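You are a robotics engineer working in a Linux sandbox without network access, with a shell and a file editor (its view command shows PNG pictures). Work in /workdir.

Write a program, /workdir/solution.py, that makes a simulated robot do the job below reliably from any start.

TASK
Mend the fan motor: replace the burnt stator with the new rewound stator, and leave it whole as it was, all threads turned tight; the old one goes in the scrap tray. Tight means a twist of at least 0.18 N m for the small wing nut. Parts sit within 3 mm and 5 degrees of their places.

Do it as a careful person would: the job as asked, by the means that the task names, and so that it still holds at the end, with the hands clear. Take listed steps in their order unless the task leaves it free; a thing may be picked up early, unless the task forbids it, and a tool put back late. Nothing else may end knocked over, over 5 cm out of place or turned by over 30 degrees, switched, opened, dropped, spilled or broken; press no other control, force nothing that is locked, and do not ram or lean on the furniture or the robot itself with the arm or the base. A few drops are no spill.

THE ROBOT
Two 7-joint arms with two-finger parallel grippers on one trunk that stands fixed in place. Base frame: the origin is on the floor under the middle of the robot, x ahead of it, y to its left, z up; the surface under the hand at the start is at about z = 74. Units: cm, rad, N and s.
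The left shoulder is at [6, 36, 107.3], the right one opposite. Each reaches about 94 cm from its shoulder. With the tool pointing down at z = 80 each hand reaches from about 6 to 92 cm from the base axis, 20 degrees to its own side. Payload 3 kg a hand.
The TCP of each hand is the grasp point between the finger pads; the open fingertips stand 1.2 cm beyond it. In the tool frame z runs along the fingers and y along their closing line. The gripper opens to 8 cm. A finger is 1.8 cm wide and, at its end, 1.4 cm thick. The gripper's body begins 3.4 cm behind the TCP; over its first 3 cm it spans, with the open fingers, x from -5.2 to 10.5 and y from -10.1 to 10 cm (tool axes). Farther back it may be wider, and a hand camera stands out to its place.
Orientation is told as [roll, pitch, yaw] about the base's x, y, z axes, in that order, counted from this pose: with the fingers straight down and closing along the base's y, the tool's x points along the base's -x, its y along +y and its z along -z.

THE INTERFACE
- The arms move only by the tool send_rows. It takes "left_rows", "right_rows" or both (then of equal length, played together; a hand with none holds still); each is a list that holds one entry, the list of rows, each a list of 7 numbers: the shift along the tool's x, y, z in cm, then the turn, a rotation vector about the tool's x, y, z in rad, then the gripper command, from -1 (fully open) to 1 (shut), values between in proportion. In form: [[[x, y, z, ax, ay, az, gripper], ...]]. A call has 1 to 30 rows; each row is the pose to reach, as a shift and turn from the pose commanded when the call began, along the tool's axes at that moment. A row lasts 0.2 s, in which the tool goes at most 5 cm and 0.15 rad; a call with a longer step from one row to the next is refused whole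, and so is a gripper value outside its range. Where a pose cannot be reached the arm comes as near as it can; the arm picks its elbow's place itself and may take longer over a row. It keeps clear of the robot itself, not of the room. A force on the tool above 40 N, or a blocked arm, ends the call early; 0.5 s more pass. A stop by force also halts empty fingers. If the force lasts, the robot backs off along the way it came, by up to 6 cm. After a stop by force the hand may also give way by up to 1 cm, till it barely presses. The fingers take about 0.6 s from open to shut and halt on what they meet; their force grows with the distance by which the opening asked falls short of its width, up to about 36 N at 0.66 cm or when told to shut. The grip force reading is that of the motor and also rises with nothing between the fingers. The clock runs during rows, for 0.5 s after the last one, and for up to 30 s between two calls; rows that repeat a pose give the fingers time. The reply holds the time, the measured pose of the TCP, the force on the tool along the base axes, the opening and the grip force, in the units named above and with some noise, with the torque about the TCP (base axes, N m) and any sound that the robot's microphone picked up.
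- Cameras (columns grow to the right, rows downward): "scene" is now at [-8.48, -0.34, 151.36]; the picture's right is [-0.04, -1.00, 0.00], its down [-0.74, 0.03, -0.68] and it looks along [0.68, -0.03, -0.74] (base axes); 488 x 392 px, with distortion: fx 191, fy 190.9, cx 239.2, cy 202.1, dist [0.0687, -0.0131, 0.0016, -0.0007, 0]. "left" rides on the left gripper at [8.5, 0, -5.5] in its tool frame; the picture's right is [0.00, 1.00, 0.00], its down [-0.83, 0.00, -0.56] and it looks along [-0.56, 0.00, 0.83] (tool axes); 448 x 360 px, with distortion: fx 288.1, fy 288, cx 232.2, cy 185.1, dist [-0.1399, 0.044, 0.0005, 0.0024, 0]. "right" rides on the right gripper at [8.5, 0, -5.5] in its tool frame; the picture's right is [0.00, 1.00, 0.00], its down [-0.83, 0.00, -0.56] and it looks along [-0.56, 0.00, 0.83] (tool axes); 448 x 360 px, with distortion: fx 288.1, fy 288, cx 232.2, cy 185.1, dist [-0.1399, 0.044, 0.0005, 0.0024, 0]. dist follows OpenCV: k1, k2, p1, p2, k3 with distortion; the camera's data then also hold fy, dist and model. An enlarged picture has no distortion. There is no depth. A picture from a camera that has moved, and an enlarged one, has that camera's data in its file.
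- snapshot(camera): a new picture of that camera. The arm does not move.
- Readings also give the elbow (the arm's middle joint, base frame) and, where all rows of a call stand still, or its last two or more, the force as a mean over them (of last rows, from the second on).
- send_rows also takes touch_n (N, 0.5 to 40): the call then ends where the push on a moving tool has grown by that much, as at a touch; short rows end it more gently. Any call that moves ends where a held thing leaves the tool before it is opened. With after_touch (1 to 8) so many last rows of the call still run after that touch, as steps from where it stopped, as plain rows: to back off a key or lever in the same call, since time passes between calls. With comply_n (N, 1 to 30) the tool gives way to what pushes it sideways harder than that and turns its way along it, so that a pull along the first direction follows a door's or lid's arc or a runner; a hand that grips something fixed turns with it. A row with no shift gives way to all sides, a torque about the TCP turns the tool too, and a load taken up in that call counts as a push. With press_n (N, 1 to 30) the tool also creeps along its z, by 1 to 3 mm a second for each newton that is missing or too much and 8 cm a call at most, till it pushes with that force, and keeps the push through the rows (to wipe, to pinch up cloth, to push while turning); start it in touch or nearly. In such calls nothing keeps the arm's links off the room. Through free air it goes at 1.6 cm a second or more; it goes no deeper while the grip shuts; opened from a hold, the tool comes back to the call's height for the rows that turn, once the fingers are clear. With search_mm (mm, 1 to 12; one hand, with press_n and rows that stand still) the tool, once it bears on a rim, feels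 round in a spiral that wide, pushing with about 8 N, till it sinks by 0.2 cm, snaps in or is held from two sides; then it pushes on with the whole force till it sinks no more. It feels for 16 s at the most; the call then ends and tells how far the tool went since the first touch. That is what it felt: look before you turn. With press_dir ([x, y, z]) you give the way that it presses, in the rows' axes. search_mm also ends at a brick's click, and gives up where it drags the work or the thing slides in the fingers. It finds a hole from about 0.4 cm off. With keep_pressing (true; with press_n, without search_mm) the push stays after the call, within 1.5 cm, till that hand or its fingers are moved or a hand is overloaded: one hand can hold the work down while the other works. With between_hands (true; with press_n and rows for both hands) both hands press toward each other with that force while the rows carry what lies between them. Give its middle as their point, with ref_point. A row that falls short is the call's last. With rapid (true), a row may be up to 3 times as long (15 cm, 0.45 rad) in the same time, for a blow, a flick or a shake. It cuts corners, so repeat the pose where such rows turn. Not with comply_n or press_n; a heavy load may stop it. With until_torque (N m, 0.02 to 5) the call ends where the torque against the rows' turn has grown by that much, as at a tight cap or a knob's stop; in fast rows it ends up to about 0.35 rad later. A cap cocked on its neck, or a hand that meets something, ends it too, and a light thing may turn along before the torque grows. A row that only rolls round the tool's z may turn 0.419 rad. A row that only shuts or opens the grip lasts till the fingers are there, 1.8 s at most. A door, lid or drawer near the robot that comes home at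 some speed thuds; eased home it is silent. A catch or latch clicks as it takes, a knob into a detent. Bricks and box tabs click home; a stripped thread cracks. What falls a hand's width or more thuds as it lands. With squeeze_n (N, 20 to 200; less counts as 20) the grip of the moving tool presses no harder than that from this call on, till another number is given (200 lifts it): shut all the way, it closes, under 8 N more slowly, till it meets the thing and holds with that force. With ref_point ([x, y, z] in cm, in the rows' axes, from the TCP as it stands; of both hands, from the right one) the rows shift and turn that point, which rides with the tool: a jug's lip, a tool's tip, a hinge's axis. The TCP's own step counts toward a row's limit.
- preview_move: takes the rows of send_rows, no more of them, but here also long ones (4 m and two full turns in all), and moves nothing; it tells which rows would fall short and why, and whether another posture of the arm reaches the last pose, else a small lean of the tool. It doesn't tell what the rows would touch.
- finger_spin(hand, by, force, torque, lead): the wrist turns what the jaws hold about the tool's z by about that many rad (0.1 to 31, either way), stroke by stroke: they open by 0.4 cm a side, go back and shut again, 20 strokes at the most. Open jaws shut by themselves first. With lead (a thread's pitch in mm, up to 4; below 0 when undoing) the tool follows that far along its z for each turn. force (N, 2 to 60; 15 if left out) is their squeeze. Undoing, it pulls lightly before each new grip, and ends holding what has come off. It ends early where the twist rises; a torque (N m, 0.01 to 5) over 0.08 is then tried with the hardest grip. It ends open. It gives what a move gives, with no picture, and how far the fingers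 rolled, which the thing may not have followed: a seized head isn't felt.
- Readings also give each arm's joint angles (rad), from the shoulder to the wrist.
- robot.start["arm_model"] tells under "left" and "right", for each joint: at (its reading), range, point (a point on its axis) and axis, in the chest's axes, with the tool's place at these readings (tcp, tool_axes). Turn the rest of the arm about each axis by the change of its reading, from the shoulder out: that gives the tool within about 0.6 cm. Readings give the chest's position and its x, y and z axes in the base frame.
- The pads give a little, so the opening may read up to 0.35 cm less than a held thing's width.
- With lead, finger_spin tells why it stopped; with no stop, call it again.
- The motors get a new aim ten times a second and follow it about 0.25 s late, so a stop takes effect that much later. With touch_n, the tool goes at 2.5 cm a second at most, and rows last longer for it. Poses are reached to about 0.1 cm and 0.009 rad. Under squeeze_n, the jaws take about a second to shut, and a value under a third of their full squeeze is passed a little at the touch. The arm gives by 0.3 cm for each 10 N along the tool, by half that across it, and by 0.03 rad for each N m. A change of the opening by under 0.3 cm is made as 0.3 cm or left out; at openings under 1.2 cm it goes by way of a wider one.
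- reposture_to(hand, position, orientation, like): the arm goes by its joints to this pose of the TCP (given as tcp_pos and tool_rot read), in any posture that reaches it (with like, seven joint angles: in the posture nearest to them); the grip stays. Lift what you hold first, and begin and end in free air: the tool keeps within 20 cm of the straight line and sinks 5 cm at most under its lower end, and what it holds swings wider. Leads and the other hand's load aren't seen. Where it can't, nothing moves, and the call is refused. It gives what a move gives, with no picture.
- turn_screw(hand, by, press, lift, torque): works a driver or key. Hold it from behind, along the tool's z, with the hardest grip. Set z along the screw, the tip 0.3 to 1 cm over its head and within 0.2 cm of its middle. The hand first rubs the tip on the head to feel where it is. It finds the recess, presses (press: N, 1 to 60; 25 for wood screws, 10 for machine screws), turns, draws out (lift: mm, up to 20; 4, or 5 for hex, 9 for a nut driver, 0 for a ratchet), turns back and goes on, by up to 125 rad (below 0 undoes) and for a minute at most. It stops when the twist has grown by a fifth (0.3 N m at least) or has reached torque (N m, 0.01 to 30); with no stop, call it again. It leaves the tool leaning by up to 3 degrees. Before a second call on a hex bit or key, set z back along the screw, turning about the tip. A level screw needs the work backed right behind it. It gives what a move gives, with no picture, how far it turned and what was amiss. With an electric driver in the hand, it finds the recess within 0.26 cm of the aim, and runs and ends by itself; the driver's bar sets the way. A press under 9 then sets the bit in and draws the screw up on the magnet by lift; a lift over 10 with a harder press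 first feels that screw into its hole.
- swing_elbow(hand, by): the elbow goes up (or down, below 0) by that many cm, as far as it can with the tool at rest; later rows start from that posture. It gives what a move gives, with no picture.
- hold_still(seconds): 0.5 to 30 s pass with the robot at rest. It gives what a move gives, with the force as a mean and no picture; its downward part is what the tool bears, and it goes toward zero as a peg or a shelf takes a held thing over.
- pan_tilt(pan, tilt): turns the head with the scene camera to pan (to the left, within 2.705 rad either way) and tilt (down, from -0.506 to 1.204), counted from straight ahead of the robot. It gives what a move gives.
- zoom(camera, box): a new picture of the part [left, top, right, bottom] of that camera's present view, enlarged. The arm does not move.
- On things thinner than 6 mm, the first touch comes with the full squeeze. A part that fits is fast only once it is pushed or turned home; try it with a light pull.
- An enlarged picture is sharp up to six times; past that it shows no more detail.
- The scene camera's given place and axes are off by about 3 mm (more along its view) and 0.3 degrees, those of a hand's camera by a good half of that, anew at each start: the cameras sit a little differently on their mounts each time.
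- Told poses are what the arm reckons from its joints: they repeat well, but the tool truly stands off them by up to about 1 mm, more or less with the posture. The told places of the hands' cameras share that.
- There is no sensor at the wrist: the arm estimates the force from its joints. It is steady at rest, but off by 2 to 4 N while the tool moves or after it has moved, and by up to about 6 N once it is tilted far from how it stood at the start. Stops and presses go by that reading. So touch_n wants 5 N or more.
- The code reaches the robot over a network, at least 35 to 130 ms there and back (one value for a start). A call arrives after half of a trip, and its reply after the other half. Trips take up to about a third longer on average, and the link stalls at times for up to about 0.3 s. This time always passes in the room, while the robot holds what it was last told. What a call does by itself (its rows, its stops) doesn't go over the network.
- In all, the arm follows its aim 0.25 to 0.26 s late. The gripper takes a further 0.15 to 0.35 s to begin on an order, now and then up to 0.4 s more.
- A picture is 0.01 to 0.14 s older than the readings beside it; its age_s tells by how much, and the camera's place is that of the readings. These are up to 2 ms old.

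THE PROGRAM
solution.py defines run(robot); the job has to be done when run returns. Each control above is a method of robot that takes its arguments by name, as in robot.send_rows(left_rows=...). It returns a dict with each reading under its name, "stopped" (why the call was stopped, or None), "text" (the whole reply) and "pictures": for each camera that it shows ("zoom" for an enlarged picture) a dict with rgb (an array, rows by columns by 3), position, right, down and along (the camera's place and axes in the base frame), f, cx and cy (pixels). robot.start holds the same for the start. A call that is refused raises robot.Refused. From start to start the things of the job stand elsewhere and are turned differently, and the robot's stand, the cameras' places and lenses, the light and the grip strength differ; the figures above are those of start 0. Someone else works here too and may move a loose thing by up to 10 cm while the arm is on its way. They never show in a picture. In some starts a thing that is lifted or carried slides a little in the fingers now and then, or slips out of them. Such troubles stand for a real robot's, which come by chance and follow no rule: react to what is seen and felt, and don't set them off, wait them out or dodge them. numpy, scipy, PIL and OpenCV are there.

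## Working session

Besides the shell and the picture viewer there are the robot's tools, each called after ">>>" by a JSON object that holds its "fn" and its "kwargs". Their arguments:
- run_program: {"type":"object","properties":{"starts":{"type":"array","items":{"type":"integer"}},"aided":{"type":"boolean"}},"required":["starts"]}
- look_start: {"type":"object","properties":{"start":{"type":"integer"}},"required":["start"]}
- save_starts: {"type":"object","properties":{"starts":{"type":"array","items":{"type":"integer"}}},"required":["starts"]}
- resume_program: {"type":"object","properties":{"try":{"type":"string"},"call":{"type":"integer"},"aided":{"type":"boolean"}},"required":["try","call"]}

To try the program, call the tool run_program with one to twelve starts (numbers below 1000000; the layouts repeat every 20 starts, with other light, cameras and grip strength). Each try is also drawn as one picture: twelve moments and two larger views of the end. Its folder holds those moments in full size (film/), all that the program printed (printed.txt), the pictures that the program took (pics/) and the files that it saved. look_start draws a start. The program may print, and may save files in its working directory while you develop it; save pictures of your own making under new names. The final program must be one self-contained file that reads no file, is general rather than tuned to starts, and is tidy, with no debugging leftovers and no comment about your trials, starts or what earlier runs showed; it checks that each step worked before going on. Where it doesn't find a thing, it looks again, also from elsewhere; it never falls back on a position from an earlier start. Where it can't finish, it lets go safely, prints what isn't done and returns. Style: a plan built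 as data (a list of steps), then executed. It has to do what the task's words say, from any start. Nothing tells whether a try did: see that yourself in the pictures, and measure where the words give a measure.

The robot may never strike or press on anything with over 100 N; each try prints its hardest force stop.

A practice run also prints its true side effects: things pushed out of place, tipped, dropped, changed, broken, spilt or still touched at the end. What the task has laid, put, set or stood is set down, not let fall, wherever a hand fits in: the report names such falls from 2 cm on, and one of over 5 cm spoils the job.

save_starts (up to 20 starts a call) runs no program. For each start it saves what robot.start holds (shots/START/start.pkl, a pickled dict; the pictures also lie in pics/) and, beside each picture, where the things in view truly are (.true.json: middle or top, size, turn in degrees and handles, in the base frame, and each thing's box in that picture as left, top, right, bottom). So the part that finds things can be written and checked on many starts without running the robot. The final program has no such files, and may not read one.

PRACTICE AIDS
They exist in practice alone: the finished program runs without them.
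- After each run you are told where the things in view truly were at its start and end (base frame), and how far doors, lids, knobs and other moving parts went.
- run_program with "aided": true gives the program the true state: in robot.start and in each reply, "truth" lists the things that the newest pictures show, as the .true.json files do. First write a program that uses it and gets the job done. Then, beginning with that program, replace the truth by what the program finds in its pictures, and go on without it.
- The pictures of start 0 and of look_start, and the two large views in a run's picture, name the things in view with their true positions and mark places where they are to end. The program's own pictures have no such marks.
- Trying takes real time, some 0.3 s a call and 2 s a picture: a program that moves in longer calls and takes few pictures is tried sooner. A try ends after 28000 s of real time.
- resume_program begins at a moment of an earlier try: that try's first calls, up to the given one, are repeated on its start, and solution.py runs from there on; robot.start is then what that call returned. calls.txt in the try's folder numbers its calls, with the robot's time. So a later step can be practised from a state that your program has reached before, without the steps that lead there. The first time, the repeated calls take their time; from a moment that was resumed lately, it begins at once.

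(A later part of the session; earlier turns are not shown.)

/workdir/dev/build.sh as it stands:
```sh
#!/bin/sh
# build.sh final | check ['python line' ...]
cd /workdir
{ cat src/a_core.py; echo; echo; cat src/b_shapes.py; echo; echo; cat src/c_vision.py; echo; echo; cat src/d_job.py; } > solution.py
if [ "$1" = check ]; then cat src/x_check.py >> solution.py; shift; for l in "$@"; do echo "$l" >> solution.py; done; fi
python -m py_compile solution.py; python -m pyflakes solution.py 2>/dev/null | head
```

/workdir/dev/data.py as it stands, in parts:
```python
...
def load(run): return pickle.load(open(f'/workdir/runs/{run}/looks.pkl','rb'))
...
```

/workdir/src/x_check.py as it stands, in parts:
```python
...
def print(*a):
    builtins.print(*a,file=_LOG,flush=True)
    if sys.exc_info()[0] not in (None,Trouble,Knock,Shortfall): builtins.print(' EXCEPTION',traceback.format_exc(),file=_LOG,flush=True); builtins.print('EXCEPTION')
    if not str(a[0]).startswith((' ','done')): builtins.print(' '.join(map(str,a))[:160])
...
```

```bash
cd /workdir; ls shots | head -30; python - <<'EOF'
import json,glob
f=sorted(glob.glob('/workdir/shots/*/pics/*scene.true.json')+glob.glob('/workdir/shots/*/*scene.true.json')+glob.glob('/workdir/start0/pics/*true.json'))[:1]
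print(f)
for x in f:
    for t in json.load(open(x)): print(t)
EOF
```

```text
0
1
10
11
12
13
14
15
16
17
18
19
2
3
4
5
6
7
8
9
['/workdir/shots/0/pics/000_scene.true.json']
time_s
things
```

```bash
cd /workdir; dev/build.sh check "LIMIT=3000"
```

```text
(no output)
```

>>> {"fn": "run_program", "kwargs": {"starts": [124,125,126,127,128,129,130,131,132,133,134,135], "aided": true}}

```text
start 124: the program ran to its end; ended at 1268 s after 892 calls; force stops 0; side effects: none; picture: runs/061_start124/film.png
truly, at the start (base frame, cm): rewound stator middle [78.7, 34.1, 81.7], turned -83.0 degrees; top cover middle [64.5, 5.0, 81.7], turned -90.0 degrees; clip-on capacitor middle [62.6, 3.5, 86.8], turned -120.0 degrees; small wing nut middle [71.5, 5.0, 83.4], turned -90.0 degrees; small wing nut middle [59.5, 11.9, 83.4], turned -90.0 degrees; small wing nut middle [59.5, -1.9, 83.4], turned -90.0 degrees; burnt stator middle [63.5, 5.0, 82.8], turned -90.0 degrees; scrap top [68.5, -27.0, 74.4], turned -90.0 degrees; scrap tray middle [68.5, -27.0, 75.5], turned -90.0 degrees; motor housing middle [63.5, 5.0, 80.0], turned -90.0 degrees; stator rest block middle [78.7, 34.1, 75.3], turned -83.0 degrees; motor leaflet middle [91.1, -4.5, 87.3], turned -89.0 degrees
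truly, at the end (base frame, cm): rewound stator middle [63.5, 4.9, 82.8], turned -90.0 degrees; top cover middle [64.5, 5.0, 81.7], turned -91.0 degrees; clip-on capacitor middle [62.6, 3.4, 86.8], turned -120.0 degrees; small wing nut middle [71.5, 4.8, 83.4], turned 2.0 degrees; small wing nut middle [59.6, 11.9, 83.4], turned 114.0 degrees; small wing nut middle [59.4, -1.9, 83.4], turned 61.0 degrees; burnt stator middle [68.6, -27.0, 80.2], turned -29.0 degrees; scrap top [68.5, -27.0, 74.4], turned -90.0 degrees; scrap tray middle [68.5, -27.0, 75.5], turned -90.0 degrees

start 125: the program ran to its end; ended at 1208 s after 892 calls; force stops 0; side effects: none; picture: runs/061_start125/film.png
truly, at the start (base frame, cm): rewound stator middle [65.4, 18.7, 81.7], turned -115.0 degrees; top cover middle [59.4, -5.0, 81.7], turned -90.0 degrees; clip-on capacitor middle [57.6, -6.5, 86.8], turned -120.0 degrees; small wing nut middle [66.5, -5.0, 83.4], turned -90.0 degrees; small wing nut middle [54.5, -11.9, 83.4], turned -90.0 degrees; burnt stator middle [58.5, -5.0, 82.8], turned -90.0 degrees; scrap top [63.5, -37.0, 74.4], turned -90.0 degrees; motor housing middle [58.5, -5.0, 80.0], turned -90.0 degrees; scrap tray middle [63.5, -37.0, 75.5], turned -90.0 degrees; stator rest block middle [65.4, 18.7, 75.3], turned -115.0 degrees; motor leaflet middle [89.0, -1.2, 87.3], turned -102.0 degrees
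truly, at the end (base frame, cm): rewound stator middle [58.4, -5.0, 82.8], turned -126.0 degrees; top cover middle [59.3, -5.1, 81.7], turned -97.0 degrees; clip-on capacitor middle [57.4, -6.4, 86.8], turned -126.0 degrees; small wing nut middle [66.4, -5.9, 83.4], turned 3.0 degrees; small wing nut middle [53.7, -11.4, 83.4], turned 49.0 degrees; burnt stator middle [63.3, -37.0, 80.2], turned 137.0 degrees; scrap top [63.5, -37.0, 74.4], turned -90.0 degrees; scrap tray middle [63.5, -37.0, 75.5], turned -90.0 degrees; stator rest block middle [65.4, 18.7, 75.3], turned -115.0 degrees

start 126: the program ran to its end; ended at 1200 s after 879 calls; force stops 0; side effects: none; picture: runs/061_start126/film.png
truly, at the start (base frame, cm): rewound stator middle [45.7, 20.1, 79.8], turned 13.0 degrees; top cover middle [54.4, 0.0, 81.7], turned -90.0 degrees; clip-on capacitor middle [52.6, -1.5, 86.8], turned -120.0 degrees; small wing nut middle [61.5, 0.0, 83.4], turned -90.0 degrees; small wing nut middle [49.5, 6.9, 83.4], turned -90.0 degrees; small wing nut middle [49.5, -6.9, 83.4], turned -90.0 degrees; burnt stator middle [53.5, 0.0, 82.8], turned -90.0 degrees; scrap top [58.5, -32.0, 74.4], turned -90.0 degrees; stator rest block middle [58.5, 30.0, 75.3], turned -90.0 degrees; scrap tray middle [58.5, -32.0, 75.5], turned -90.0 degrees; motor housing middle [53.5, 0.0, 80.0], turned -90.0 degrees; motor leaflet middle [79.9, 1.8, 87.3], turned -86.0 degrees
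truly, at the end (base frame, cm): rewound stator middle [53.4, 0.0, 82.8], turned 16.0 degrees; top cover middle [54.4, 0.0, 81.7], turned -91.0 degrees; clip-on capacitor middle [52.5, -1.5, 86.8], turned -121.0 degrees; small wing nut middle [61.4, -0.1, 83.4], turned 8.0 degrees; small wing nut middle [49.5, 7.0, 83.4], turned 124.0 degrees; small wing nut middle [49.3, -6.9, 83.4], turned 72.0 degrees; burnt stator middle [58.4, -32.1, 80.2], turned -3.0 degrees; scrap top [58.5, -32.0, 74.4], turned -90.0 degrees; stator rest block middle [58.5, 30.0, 75.3], turned -90.0 degrees; scrap tray middle [58.5, -32.0, 75.5], turned -90.0 degrees

start 127: the program ran to its end; ended at 1320 s after 942 calls; force stops 0; side effects: none; picture: runs/061_start127/film.png
truly, at the start (base frame, cm): rewound stator middle [57.3, 24.8, 81.7], turned -98.0 degrees; top cover middle [64.5, 5.0, 81.7], turned -90.0 degrees; clip-on capacitor middle [62.6, 3.5, 86.8], turned -120.0 degrees; small wing nut middle [71.5, 5.0, 83.4], turned -90.0 degrees; small wing nut middle [59.5, 11.9, 83.4], turned -90.0 degrees; small wing nut middle [59.5, -1.9, 83.4], turned -90.0 degrees; burnt stator middle [63.5, 5.0, 82.8], turned -90.0 degrees; scrap top [68.5, -27.0, 74.4], turned -90.0 degrees; stator rest block middle [57.3, 24.8, 75.3], turned -98.0 degrees; motor housing middle [63.5, 5.0, 80.0], turned -90.0 degrees; scrap tray middle [68.5, -27.0, 75.5], turned -90.0 degrees
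truly, at the end (base frame, cm): rewound stator middle [63.4, 4.8, 82.8], turned -106.0 degrees; top cover middle [64.4, 4.9, 81.7], turned -92.0 degrees; clip-on capacitor middle [62.5, 3.4, 86.8], turned -122.0 degrees; small wing nut middle [71.4, 4.6, 83.4], turned 6.0 degrees; small wing nut middle [59.6, 11.9, 83.4], turned 117.0 degrees; small wing nut middle [59.2, -2.0, 83.4], turned 51.0 degrees; burnt stator middle [68.5, -27.1, 80.2], turned -29.0 degrees; scrap top [68.5, -27.0, 74.4], turned -90.0 degrees; stator rest block middle [57.3, 24.8, 75.3], turned -98.0 degrees; scrap tray middle [68.5, -27.0, 75.5], turned -90.0 degrees

start 128: the program ran to its end; ended at 1321 s after 972 calls; force stops 0; side effects: none; picture: runs/061_start128/film.png
truly, at the start (base frame, cm): rewound stator middle [47.3, 26.4, 79.8], turned 179.0 degrees; top cover middle [44.4, 10.0, 81.7], turned -90.0 degrees; clip-on capacitor middle [42.6, 8.5, 86.8], turned -120.0 degrees; small wing nut middle [51.5, 10.0, 83.4], turned -90.0 degrees; small wing nut middle [39.5, 3.1, 83.4], turned -90.0 degrees; burnt stator middle [43.5, 10.0, 82.8], turned -90.0 degrees; scrap top [48.5, -22.0, 74.4], turned -90.0 degrees; motor housing middle [43.5, 10.0, 80.0], turned -90.0 degrees; stator rest block middle [48.5, 40.0, 75.3], turned -90.0 degrees; scrap tray middle [48.5, -22.0, 75.5], turned -90.0 degrees; motor leaflet middle [68.4, 17.3, 87.3], turned -100.0 degrees
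truly, at the end (base frame, cm): rewound stator middle [43.7, 9.9, 82.8], turned 177.0 degrees; top cover middle [44.6, 9.9, 81.7], turned -93.0 degrees; clip-on capacitor middle [42.7, 8.4, 86.8], turned -123.0 degrees; burnt stator middle [48.5, -22.1, 80.2], turned -50.0 degrees; scrap top [48.5, -22.0, 74.4], turned -90.0 degrees; stator rest block middle [48.5, 40.0, 75.3], turned -90.0 degrees; scrap tray middle [48.5, -22.0, 75.5], turned -90.0 degrees; motor housing middle [43.6, 9.9, 80.0], turned -93.0 degrees; motor leaflet middle [68.4, 17.3, 87.3], turned -100.0 degrees

start 129: the program ran to its end; ended at 1294 s after 977 calls; force stops 0; side effects: none; picture: runs/061_start129/film.png
truly, at the start (base frame, cm): rewound stator middle [58.0, 33.1, 81.7], turned -95.0 degrees; top cover middle [59.5, 10.0, 81.7], turned -90.0 degrees; clip-on capacitor middle [57.6, 8.5, 86.8], turned -120.0 degrees; small wing nut middle [66.5, 10.0, 83.4], turned -90.0 degrees; small wing nut middle [54.5, 16.9, 83.4], turned -90.0 degrees; small wing nut middle [54.5, 3.1, 83.4], turned -90.0 degrees; burnt stator middle [58.5, 10.0, 82.8], turned -90.0 degrees; scrap top [63.5, -22.0, 74.4], turned -90.0 degrees; stator rest block middle [58.0, 33.1, 75.3], turned -95.0 degrees; scrap tray middle [63.5, -22.0, 75.5], turned -90.0 degrees; motor housing middle [58.5, 10.0, 80.0], turned -90.0 degrees
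truly, at the end (base frame, cm): rewound stator middle [58.6, 9.8, 82.8], turned -93.0 degrees; top cover middle [59.6, 9.7, 81.7], turned -93.0 degrees; clip-on capacitor middle [57.7, 8.3, 86.8], turned -123.0 degrees; small wing nut middle [66.6, 9.3, 83.4], turned -5.0 degrees; small wing nut middle [55.0, 16.9, 83.4], turned 110.0 degrees; burnt stator middle [63.5, -22.2, 80.2], turned 6.0 degrees; scrap top [63.5, -22.0, 74.4], turned -90.0 degrees; stator rest block middle [58.0, 33.1, 75.3], turned -95.0 degrees; scrap tray middle [63.5, -22.0, 75.5], turned -90.0 degrees; motor housing middle [58.6, 9.8, 80.0], turned -93.0 degrees

start 130: the program ran to its end; ended at 1350 s after 975 calls; force stops 0; side effects: none; picture: runs/061_start130/film.png
truly, at the start (base frame, cm): rewound stator middle [76.2, 29.0, 81.7], turned -108.0 degrees; top cover middle [64.4, 10.0, 81.7], turned -90.0 degrees; clip-on capacitor middle [62.6, 8.5, 86.8], turned -120.0 degrees; small wing nut middle [71.5, 10.0, 83.4], turned -90.0 degrees; small wing nut middle [59.5, 16.9, 83.4], turned -90.0 degrees; small wing nut middle [59.5, 3.1, 83.4], turned -90.0 degrees; burnt stator middle [63.5, 10.0, 82.8], turned -90.0 degrees; scrap top [68.5, -22.0, 74.4], turned -90.0 degrees; scrap tray middle [68.5, -22.0, 75.5], turned -90.0 degrees; motor housing middle [63.5, 10.0, 80.0], turned -90.0 degrees; stator rest block middle [76.2, 29.0, 75.3], turned -108.0 degrees
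truly, at the end (base frame, cm): rewound stator middle [63.3, 9.8, 82.8], turned -109.0 degrees; top cover middle [64.2, 9.7, 81.7], turned -94.0 degrees; clip-on capacitor middle [62.4, 8.3, 86.8], turned -123.0 degrees; small wing nut middle [71.2, 9.2, 83.4], turned 4.0 degrees; small wing nut middle [59.7, 17.0, 83.4], turned 104.0 degrees; small wing nut middle [58.8, 3.1, 83.4], turned 49.0 degrees; burnt stator middle [68.5, -21.8, 80.2], turned 1.0 degrees; scrap top [68.5, -22.0, 74.4], turned -90.0 degrees; scrap tray middle [68.5, -22.0, 75.5], turned -90.0 degrees
fit capacitor: the capacitor slipped in the fingers
fit capacitor: the capacitor slipped in the fingers

start 131: the program ran to its end; ended at 1216 s after 928 calls; force stops 0; side effects: none; picture: runs/061_start131/film.png
truly, at the start (base frame, cm): rewound stator middle [69.9, 22.0, 79.8], turned -94.0 degrees; top cover middle [64.5, 5.0, 81.7], turned -90.0 degrees; clip-on capacitor middle [62.6, 3.5, 86.8], turned -120.0 degrees; small wing nut middle [71.5, 5.0, 83.4], turned -90.0 degrees; small wing nut middle [59.5, 11.9, 83.4], turned -90.0 degrees; small wing nut middle [59.5, -1.9, 83.4], turned -90.0 degrees; burnt stator middle [63.5, 5.0, 82.8], turned -90.0 degrees; scrap top [68.5, -27.0, 74.4], turned -90.0 degrees; scrap tray middle [68.5, -27.0, 75.5], turned -90.0 degrees; motor housing middle [63.5, 5.0, 80.0], turned -90.0 degrees; stator rest block middle [68.5, 35.0, 75.3], turned -90.0 degrees
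truly, at the end (base frame, cm): rewound stator middle [63.7, 5.0, 82.8], turned -89.0 degrees; top cover middle [64.6, 5.0, 81.7], turned -91.0 degrees; clip-on capacitor middle [62.8, 3.5, 86.8], turned -121.0 degrees; small wing nut middle [71.6, 4.8, 83.4], turned -6.0 degrees; small wing nut middle [59.9, 12.1, 83.4], turned 118.0 degrees; small wing nut middle [59.4, -1.8, 83.4], turned 50.0 degrees; burnt stator middle [68.5, -27.0, 80.2], turned 10.0 degrees; scrap top [68.5, -27.0, 74.4], turned -90.0 degrees; stator rest block middle [68.5, 35.0, 75.3], turned -90.0 degrees; scrap tray middle [68.5, -27.0, 75.5], turned -90.0 degrees

start 132: the program ran to its end; ended at 1475 s after 877 calls; force stops 0; side effects: none; picture: runs/061_start132/film.png
truly, at the start (base frame, cm): rewound stator middle [48.9, 17.4, 79.8], turned 15.0 degrees; top cover middle [54.4, 0.0, 81.7], turned -90.0 degrees; clip-on capacitor middle [52.6, -1.5, 86.8], turned -120.0 degrees; small wing nut middle [61.5, 0.0, 83.4], turned -90.0 degrees; small wing nut middle [49.5, 6.9, 83.4], turned -90.0 degrees; scrap top [58.5, -32.0, 74.4], turned -90.0 degrees; stator rest block middle [58.5, 30.0, 75.3], turned -90.0 degrees; scrap tray middle [58.5, -32.0, 75.5], turned -90.0 degrees; motor housing middle [53.5, 0.0, 80.0], turned -90.0 degrees; motor leaflet middle [80.2, 4.1, 87.3], turned -87.0 degrees
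truly, at the end (base frame, cm): rewound stator middle [46.4, 17.5, 79.8], turned 26.0 degrees; upper bearing middle [43.6, -44.2, 74.5], turned -100.0 degrees; thrust ring middle [43.6, -35.8, 74.3], turned -120.0 degrees; top cover middle [83.8, -33.0, 76.5], turned -90.0 degrees; clip-on capacitor middle [43.6, 29.7, 76.6], turned -90.0 degrees; small wing nut middle [63.0, -16.2, 74.9], turned 77.0 degrees; small wing nut middle [49.2, 39.8, 74.9], turned -163.0 degrees; small wing nut middle [43.5, -19.0, 74.9], turned 106.0 degrees; burnt stator middle [58.5, -32.1, 80.2], turned -179.0 degrees; scrap top [58.5, -32.0, 74.4], turned -90.0 degrees; scrap tray middle [58.5, -32.0, 75.5], turned -90.0 degrees; stator rest block middle [58.5, 30.0, 75.3], turned -90.0 degrees
fit rewound stator: the rewound stator does not go home
fit rewound stator: the rewound stator does not go home
fit rewound stator: the rewound stator does not go home
fit rewound stator: the rewound stator does not go home
fit rewound stator: the rewound stator does not go home
fit rewound stator: the rewound stator does not go home
fit rewound stator: the rewound stator does not go home
fit rewound stator: the rewound stator does not go home
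fit rewound stator: the rewound stator does not go home
Not done: fit rewound stator

start 133: the program ran to its end; ended at 1257 s after 907 calls; force stops 0; side effects: none; picture: runs/061_start133/film.png
truly, at the start (base frame, cm): rewound stator middle [46.8, 28.0, 81.7], turned -86.0 degrees; top cover middle [54.4, 0.0, 81.7], turned -90.0 degrees; clip-on capacitor middle [52.6, -1.5, 86.8], turned -120.0 degrees; small wing nut middle [61.5, 0.0, 83.4], turned -90.0 degrees; small wing nut middle [49.5, 6.9, 83.4], turned -90.0 degrees; small wing nut middle [49.5, -6.9, 83.4], turned -90.0 degrees; burnt stator middle [53.5, 0.0, 82.8], turned -90.0 degrees; scrap top [58.5, -32.0, 74.4], turned -90.0 degrees; scrap tray middle [58.5, -32.0, 75.5], turned -90.0 degrees; stator rest block middle [46.8, 28.0, 75.3], turned -86.0 degrees; motor housing middle [53.5, 0.0, 80.0], turned -90.0 degrees; motor leaflet middle [82.7, -1.5, 87.3], turned -79.0 degrees
truly, at the end (base frame, cm): rewound stator middle [53.5, 0.3, 82.8], turned -91.0 degrees; top cover middle [54.4, 0.3, 81.7], turned -91.0 degrees; clip-on capacitor middle [52.6, -1.2, 86.8], turned -121.0 degrees; small wing nut middle [61.5, 0.1, 83.4], turned 1.0 degrees; small wing nut middle [49.6, 7.3, 83.4], turned 117.0 degrees; small wing nut middle [49.3, -6.5, 83.4], turned 60.0 degrees; burnt stator middle [58.5, -32.0, 80.2], turned 168.0 degrees; scrap top [58.5, -32.0, 74.4], turned -90.0 degrees; stator rest block middle [46.7, 28.0, 75.3], turned -86.0 degrees; scrap tray middle [58.5, -32.0, 75.5], turned -90.0 degrees

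start 134: the program ran to its end; ended at 1235 s after 965 calls; force stops 1, the hardest at 40 N; side effects: none; picture: runs/061_start134/film.png
truly, at the start (base frame, cm): rewound stator middle [66.6, 11.9, 79.8], turned -105.0 degrees; top cover middle [59.4, -5.0, 81.7], turned -90.0 degrees; clip-on capacitor middle [57.6, -6.5, 86.8], turned -120.0 degrees; small wing nut middle [66.5, -5.0, 83.4], turned -90.0 degrees; small wing nut middle [54.5, 1.9, 83.4], turned -90.0 degrees; small wing nut middle [54.5, -11.9, 83.4], turned -90.0 degrees; scrap top [63.5, -37.0, 74.4], turned -90.0 degrees; stator rest block middle [63.5, 25.0, 75.3], turned -90.0 degrees; scrap tray middle [63.5, -37.0, 75.5], turned -90.0 degrees; motor housing middle [58.5, -5.0, 80.0], turned -90.0 degrees; motor leaflet middle [89.4, 3.7, 87.3], turned -93.0 degrees
truly, at the end (base frame, cm): rewound stator middle [58.7, -4.8, 82.8], turned -110.0 degrees; top cover middle [59.7, -4.8, 81.7], turned -90.0 degrees; clip-on capacitor middle [57.9, -6.3, 86.8], turned -119.0 degrees; small wing nut middle [66.7, -4.8, 83.4], turned -2.0 degrees; small wing nut middle [54.8, 2.2, 83.4], turned 118.0 degrees; small wing nut middle [54.6, -11.7, 83.4], turned 62.0 degrees; burnt stator middle [63.5, -37.1, 80.2], turned 138.0 degrees; scrap top [63.5, -37.0, 74.4], turned -90.0 degrees; scrap tray middle [63.5, -37.0, 75.5], turned -90.0 degrees; stator rest block middle [63.5, 25.0, 75.3], turned -90.0 degrees
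pull off bearing: the right arm stopped: stopped in row 6 (right hand): the force on the tool passed its limit at 40 N (the readings are from

start 135: the program ran to its end; ended at 1332 s after 1005 calls; force stops 0; side effects: none; picture: runs/061_start135/film.png
truly, at the start (base frame, cm): rewound stator middle [49.9, 18.6, 79.8], turned -49.0 degrees; top cover middle [59.4, 0.0, 81.7], turned -90.0 degrees; clip-on capacitor middle [57.6, -1.5, 86.8], turned -120.0 degrees; small wing nut middle [66.5, 0.0, 83.4], turned -90.0 degrees; small wing nut middle [54.5, 6.9, 83.4], turned -90.0 degrees; small wing nut middle [54.5, -6.9, 83.4], turned -90.0 degrees; burnt stator middle [58.5, 0.0, 82.8], turned -90.0 degrees; scrap top [63.5, -32.0, 74.4], turned -90.0 degrees; stator rest block middle [63.5, 30.0, 75.3], turned -90.0 degrees; scrap tray middle [63.5, -32.0, 75.5], turned -90.0 degrees; motor housing middle [58.5, 0.0, 80.0], turned -90.0 degrees
truly, at the end (base frame, cm): rewound stator middle [58.5, 0.3, 82.8], turned -47.0 degrees; top cover middle [59.4, 0.3, 81.7], turned -93.0 degrees; clip-on capacitor middle [57.5, -1.1, 86.8], turned -123.0 degrees; small wing nut middle [66.4, 0.0, 83.4], turned -6.0 degrees; small wing nut middle [54.8, 7.5, 83.4], turned 117.0 degrees; burnt stator middle [63.5, -32.2, 80.2], turned -171.0 degrees; scrap top [63.5, -32.0, 74.4], turned -90.0 degrees; scrap tray middle [63.5, -32.0, 75.5], turned -90.0 degrees; stator rest block middle [63.5, 30.0, 75.3], turned -90.0 degrees
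unscrew third nut: the third nut slipped in the fingers
fit thrust ring: the thrust ring was not seen under the hand
```

```bash
cd /workdir; awk '/done: 13 /,/Not done/' runs/061_start132/log.txt | grep -v "SLIDE\|measure bearing\|measure shaft" | cut -c1-215 | head -80
```

```text
done: 13 take off thrust ring t=378.2 calls=291
   #78 382.5 r measure housing ok 0.78 p=[53.46 -0.04 74.  ] yaw -0 tilt 0.1 d=[0.01 0.03 0.24] 0.3s w=7.99 ERR [-0.04 -0.04  0.  ] yaw -0.1 truetilt 0
   choose bearing right yaw -86 -> [ -9.86 -44.16  73.76] yaw -86 0.2s
      508.7 r [('touch_n', 6)] p=[ 43.58 -44.25  75.52] yaw=-86.0 F=[ 2.4  0.7 -1.6] w=3.33 stopped in row 5 (right hand): the force on the tool changed by as much as was asked; the 
done: 14 pull off bearing t=511.2 calls=370
   choose burnt stator right yaw 30 -> [  5.01 -32.05  74.33] yaw 30 0.1s
   #112 516.9 r measure stator ok 0.77 p=[53.53  0.05 77.  ] yaw -0 tilt 0.1 d=[0.08 0.09 0.24] 0.2s w=4.03 ERR [0.02 0.04 0.02] yaw 0.0 truetilt 0
   #113 525.4 r measure stator ok 0.77 p=[53.62  0.04 81.62] yaw -0 tilt 0.2 d=[ 0.01  0.02 -0.03] 0.2s w=1.49 ERR [ 0.1   0.03 -0.  ] yaw 0.0 truetilt 0
   #114 530.6 r measure tray ok 0.79 p=[ 58.68 -31.95  74.03] yaw -0 tilt 0.2 d=[0.21 0.13 0.1 ] 0.2s w=1.49 ERR [0.18 0.05 0.03] yaw -0.1 truetilt 0
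   #115 532.8 r measure stator ok 0.78 p=[ 58.48 -32.07  75.8 ] yaw -0 tilt 0.2 d=[-0.02  0.01 -0.01] 0.2s w=1.49 ERR [ 0.07  0.05 -0.03] yaw 0.0 truetilt 0
      535.8 r [('touch_n', 6)] p=[ 58.48 -32.08  84.61] yaw=30.1 F=[ 0.4  0.3 -9.2] w=1.49 stopped in row 7 (right hand): the force on the tool changed by as much as was asked; the 
   #116 538.3 r measure stator ok 0.71 p=[ 58.5  -32.1   74.45] yaw -0 tilt 0.2 d=[-0.02 -0.01  0.06] 0.3s w=3.99 ERR [-0.02 -0.01  0.07] yaw 0.0 truetilt 0
done: 15 scrap burnt stator t=538.3 calls=391
      HOME right [ 0.04 -0.62 -0.16  2.74 -0.11  1.02 -0.03]
   choose rewound stator left yaw -30 -> [ 0.    0.   76.76] yaw -30 0.1s
   #117 546.9 l measure housing ok 0.77 p=[53.42  0.04 74.04] yaw -0 tilt 0.4 d=[-0.04  0.08  0.28] 0.2s w=4.62 ERR [-0.08  0.04  0.04] yaw -0.1 truetilt 0
   choose rewound stator left yaw -30 -> [ 0.    0.   76.76] yaw -30 0.1s
   #118 550.1 l measure stator ok 0.81 p=[48.86 17.39 74.03] yaw -15 tilt 0.1 d=[-0.08  0.12 -0.16] 0.2s w=4.03 ERR [-0.03  0.    0.05] yaw 0.0 truetilt 0
   #119 552.7 l measure stator ok 0.78 p=[48.92 17.37 74.01] yaw -15 tilt 0.1 d=[ 0.06 -0.02 -0.01] 0.2s w=4.03 ERR [ 0.03 -0.02  0.04] yaw 0.0 truetilt 0
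   #120 561.1 l measure stator ok 0.74 p=[48.9  17.39 77.35] yaw -15 tilt 0.2 d=[0.02 0.01 0.  ] 0.2s w=1.49 ERR [ 0.02 -0.01 -0.  ] yaw 0.0 truetilt 0
   #121 569.2 l measure stator ok 0.74 p=[53.36  0.06 81.06] yaw -15 tilt 0.2 d=[0.02 0.01 0.01] 0.2s w=1.49 ERR [ 0.07 -0.05  0.01] yaw 0.0 truetilt 0
   #122 573.3 l measure stator ok 0.73 p=[53.43  0.05 80.97] yaw -15 tilt 0.2 d=[ 0.    0.01 -0.  ] 0.2s w=1.49 ERR [ 0.01 -0.04  0.02] yaw 0.0 truetilt 0
      576.8 l [('touch_n', 7)] p=[53.44  0.   87.25] yaw=-30.1 F=[ 0.3 -0.5 -7.5] w=1.49 stopped in row 13 (left hand): the force on the tool changed by as much as was asked; the 
      594.0 l [('press_n', 10)] p=[53.23  0.02 87.29] yaw=-31.2 F=[ 4.7 -0.9 -0.4] w=1.49 
   #123 594.0 l measure stator ok 0.76 p=[53.44 -0.04 77.02] yaw -16 tilt 1.1 d=[ 0.1  -0.04 -0.02] 0.2s w=1.49 ERR [ 0.03 -0.01 -0.03] yaw 0.0 truetilt 1
      595.4 l [('touch_n', 7)] p=[53.19  0.02 87.29] yaw=-30.1 F=[ 3.5 -1.3 -6.3] w=1.49 stopped in row 2 (left hand): the force on the tool changed by as much as was asked; the c
      612.3 l [('press_n', 12)] p=[53.04  0.12 87.32] yaw=-30.9 F=[-1.7 -3.3  1.3] w=1.49 
   #124 612.3 l measure stator ok 0.73 p=[53.26 -0.05 77.05] yaw -16 tilt 1.2 d=[ 0.12 -0.1  -0.  ] 0.2s w=1.49 ERR [-0.03 -0.07 -0.  ] yaw 0.0 truetilt 1
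      613.9 l [('touch_n', 7)] p=[53.08  0.22 87.3 ] yaw=-30.4 F=[ 1.5 -3.4 -6.2] w=1.49 stopped in row 2 (left hand): the force on the tool changed by as much as was asked; the c
      630.8 l [('press_n', 16)] p=[53.04 -0.16 87.32] yaw=-30.3 F=[ 2.7  1.5 -2.8] w=1.49 
   #125 630.8 l measure stator ok 0.74 p=[53.1  -0.08 77.04] yaw -15 tilt 0.6 d=[-0.26  0.17 -0.02] 0.2s w=1.49 ERR [ 0.01 -0.05  0.01] yaw 0.0 truetilt 1
      632.1 l [('touch_n', 7)] p=[53.07 -0.13 87.31] yaw=-29.4 F=[ 1.2  0.8 -8.3] w=1.49 stopped in row 2 (left hand): the force on the tool changed by as much as was asked; the c
fit rewound stator: the rewound stator does not go home
   choose rewound stator left yaw -29 -> [-9.82 17.36 73.76] yaw -30 0.1s
   #126 640.0 l measure stator ok 0.76 p=[43.85 17.4  75.17] yaw -15 tilt 0.4 d=[ 0.04 -0.01 -0.  ] 0.2s w=1.49 ERR [0.01 0.   0.02] yaw 0.0 truetilt 1
      642.8 l [('touch_n', 6)] p=[43.52 17.47 84.31] yaw=-30.4 F=[-0.4  0.8 -9.5] w=1.49 stopped in row 6 (left hand): the force on the tool changed by as much as was asked; the c
   #127 645.3 l measure stator ok 0.83 p=[43.53 17.44 74.03] yaw -15 tilt 0.1 d=[-0.04 -0.01  0.  ] 0.2s w=3.96 ERR [ 0.04 -0.05  0.  ] yaw 0.0 truetilt 0
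   choose rewound stator left yaw -30 -> [ 0.    0.   76.76] yaw -30 0.1s
   #128 650.7 l measure housing ok 0.77 p=[53.08 -0.03 74.  ] yaw -1 tilt 0.4 d=[-0.34 -0.07  0.25] 0.3s w=5.48 ERR [-0.02  0.07  0.  ] yaw 0.1 truetilt 0
   choose rewound stator left yaw -30 -> [ 0.    0.   76.76] yaw -31 0.1s
   #129 653.9 l measure stator ok 0.82 p=[43.52 17.44 74.02] yaw -15 tilt 0.1 d=[-0.01  0.   -0.01] 0.1s w=3.96 ERR [ 0.03 -0.05 -0.  ] yaw 0.0 truetilt 0
   #130 656.5 l measure stator ok 0.77 p=[43.55 17.43 74.03] yaw -15 tilt 0.1 d=[ 0.03 -0.    0.01] 0.1s w=3.96 ERR [ 0.05 -0.05  0.  ] yaw 0.0 truetilt 0
   #131 663.2 l measure stator ok 0.74 p=[43.55 17.37 77.32] yaw -15 tilt 0.2 d=[ 0.02 -0.01 -0.02] 0.2s w=1.49 ERR [ 0.06 -0.02 -0.  ] yaw 0.0 truetilt 0
   #132 672.3 l measure stator ok 0.72 p=[53.09  0.02 81.11] yaw -16 tilt 0.1 d=[-0.01  0.01  0.01] 0.4s w=1.49 ERR [-0.01  0.02  0.03] yaw 0.0 truetilt 0
      676.3 l [('touch_n', 7)] p=[53.06 -0.03 87.23] yaw=-31.2 F=[ 0.1 -1.2 -7.3] w=1.49 stopped in row 14 (left hand): the force on the tool changed by as much as was asked; the 
      693.4 l [('press_n', 10)] p=[52.8  -0.04 87.29] yaw=-32.1 F=[ 4.8  0.2 -1.4] w=1.49 
   #133 693.4 l measure stator ok 0.76 p=[53.07 -0.09 77.04] yaw -17 tilt 1.2 d=[ 0.17 -0.1  -0.04] 0.3s w=1.49 ERR [ 0.05  0.02 -0.01] yaw 0.0 truetilt 1
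      694.9 l [('touch_n', 7)] p=[52.77 -0.02 87.29] yaw=-31.3 F=[ 3.6  0.6 -7.7] w=1.49 stopped in row 2 (left hand): the force on the tool changed by as much as was asked; the c
      711.8 l [('press_n', 12)] p=[52.89 -0.16 87.29] yaw=-29.0 F=[ 4.   1.1 -2.6] w=1.49 
   #134 711.8 l measure stator ok 0.75 p=[53.1  -0.14 77.02] yaw -14 tilt 0.8 d=[-0.08  0.07 -0.02] 0.2s w=1.49 ERR [ 0.02  0.03 -0.  ] yaw 0.0 truetilt 1
      713.2 l [('touch_n', 7)] p=[52.86 -0.14 87.29] yaw=-29.9 F=[ 3.7 -0.1 -7.6] w=1.49 stopped in row 2 (left hand): the force on the tool changed by as much as was asked; the c
      730.4 l [('press_n', 16)] p=[52.93 -0.02 87.34] yaw=-28.3 F=[ 5.7  3.  -0.4] w=1.49 
   #135 730.4 l measure stator ok 0.73 p=[53.25 -0.03 77.05] yaw -13 tilt 1.3 d=[ 0.13 -0.08 -0.02] 0.2s w=1.49 ERR [ 0.02 -0.05 -0.  ] yaw 0.0 truetilt 1
      731.7 l [('touch_n', 7)] p=[52.9   0.   87.34] yaw=-28.6 F=[ 4.3  1.8 -5.8] w=1.49 stopped in row 2 (left hand): the force on the tool changed by as much as was asked; the c
fit rewound stator: the rewound stator does not go home
   choose rewound stator left yaw -29 -> [-9.48 17.43 73.76] yaw -28 0.1s
   #136 739.9 l measure stator ok 0.75 p=[43.8  17.35 75.24] yaw -13 tilt 0.7 d=[ 0.14 -0.1  -0.01] 0.3s w=1.49 ERR [ 0.03 -0.02  0.01] yaw 0.0 truetilt 1
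      742.7 l [('touch_n', 6)] p=[43.48 17.44 84.32] yaw=-28.5 F=[ 0.6 -0.3 -7.8] w=1.49 stopped in row 6 (left hand): the force on the tool changed by as much as was asked; the c
   #137 745.2 l measure stator ok 0.83 p=[43.56 17.39 74.04] yaw -13 tilt 0.1 d=[-0.02  0.02  0.02] 0.2s w=3.96 ERR [-0.03 -0.01  0.07] yaw 0.0 truetilt 0
   choose rewound stator left yaw -30 -> [ 0.    0.   76.76] yaw -33 0.1s
   #138 750.0 l measure housing ok 0.76 p=[53.06 -0.05 74.01] yaw -2 tilt 0.4 d=[-0.02 -0.02  0.25] 0.2s w=5.48 ERR [-0.04  0.05  0.01] yaw 0.3 truetilt 0
   choose rewound stator left yaw -30 -> [ 0.    0.   76.76] yaw -33 0.1s
   #139 753.2 l measure stator ok 0.82 p=[43.57 17.39 74.03] yaw -13 tilt 0.1 d=[ 0.01  0.   -0.01] 0.1s w=3.96 ERR [-0.02  0.    0.05] yaw 0.0 truetilt 0
   #140 755.8 l measure stator ok 0.80 p=[43.58 17.37 74.04] yaw -13 tilt 0.1 d=[ 0.   -0.02  0.01] 0.1s w=3.96 ERR [-0.01 -0.02  0.06] yaw 0.0 truetilt 0
   #141 763.2 l measure stator ok 0.73 p=[43.59 17.31 77.28] yaw -13 tilt 0.3 d=[ 0.02 -0.   -0.03] 0.3s w=1.49 ERR [ 0.02 -0.08  0.  ] yaw 0.0 truetilt 0
   #142 772.3 l measure stator ok 0.75 p=[53.    0.06 81.03] yaw -17 tilt 0.3 d=[ 0.01  0.01 -0.  ] 0.3s w=1.49 ERR [ 0.01 -0.06 -0.02] yaw 0.0 truetilt 0
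   #143 776.4 l measure stator ok 0.74 p=[53.06 -0.02 81.12] yaw -17 tilt 0.2 d=[0.01 0.01 0.  ] 0.3s w=1.49 ERR [ 0.06 -0.    0.04] yaw 0.0 truetilt 0
      780.2 l [('touch_n', 7)] p=[53.07 -0.04 87.27] yaw=-33.4 F=[ 0.3 -1.  -7.1] w=1.49 stopped in row 14 (left hand): the force on the tool changed by as much as was asked; the 
      797.3 l [('press_n', 10)] p=[52.95  0.11 87.31] yaw=-34.3 F=[-0.8 -4.4 -0.6] w=1.49 
   #144 797.3 l measure stator ok 0.72 p=[53.08 -0.1  77.03] yaw -18 tilt 1.2 d=[ 0.14 -0.14 -0.02] 0.3s w=1.49 ERR [0.03 0.01 0.  ] yaw 0.0 truetilt 1
      798.8 l [('touch_n', 7)] p=[52.93  0.16 87.32] yaw=-33.3 F=[-0.1 -3.4 -7. ] w=1.49 stopped in row 2 (left hand): the force on the tool changed by as much as was asked; the c
      815.8 l [('press_n', 12)] p=[53.31 -0.03 87.36] yaw=-31.3 F=[ 1.3  4.  -3.9] w=1.49 
   #145 815.8 l measure stator ok 0.73 p=[53.28  0.13 77.04] yaw -15 tilt 1.2 d=[-0.27  0.22 -0.03] 0.3s w=1.49 ERR [0.03 0.02 0.02] yaw 0.0 truetilt 1
      817.2 l [('touch_n', 7)] p=[53.22 -0.05 87.37] yaw=-31.4 F=[ 1.6  2.3 -8.6] w=1.49 stopped in row 2 (left hand): the force on the tool changed by as much as was asked; the c
      834.4 l [('press_n', 16)] p=[53.15 -0.23 87.36] yaw=-31.5 F=[ 4.   3.  -0.9] w=1.49 
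   #146 834.4 l measure stator ok 0.73 p=[53.19 -0.06 77.03] yaw -15 tilt 1.1 d=[-0.04  0.06 -0.01] 0.2s w=1.49 ERR [-0.01 -0.07 -0.02] yaw 0.0 truetilt 1
      835.7 l [('touch_n', 7)] p=[53.07 -0.15 87.36] yaw=-31.5 F=[ 0.9  1.4 -7.6] w=1.49 stopped in row 2 (left hand): the force on the tool changed by as much as was asked; the c
fit rewound stator: the rewound stator does not go home
   choose rewound stator left yaw -32 -> [-9.46 17.45 73.76] yaw -31 0.1s
   #147 843.7 l measure stator ok 0.72 p=[43.81 17.16 75.33] yaw -15 tilt 1.1 d=[ 0.13 -0.13 -0.02] 0.3s w=1.49 ERR [ 0.04 -0.05 -0.02] yaw 0.0 truetilt 1
```

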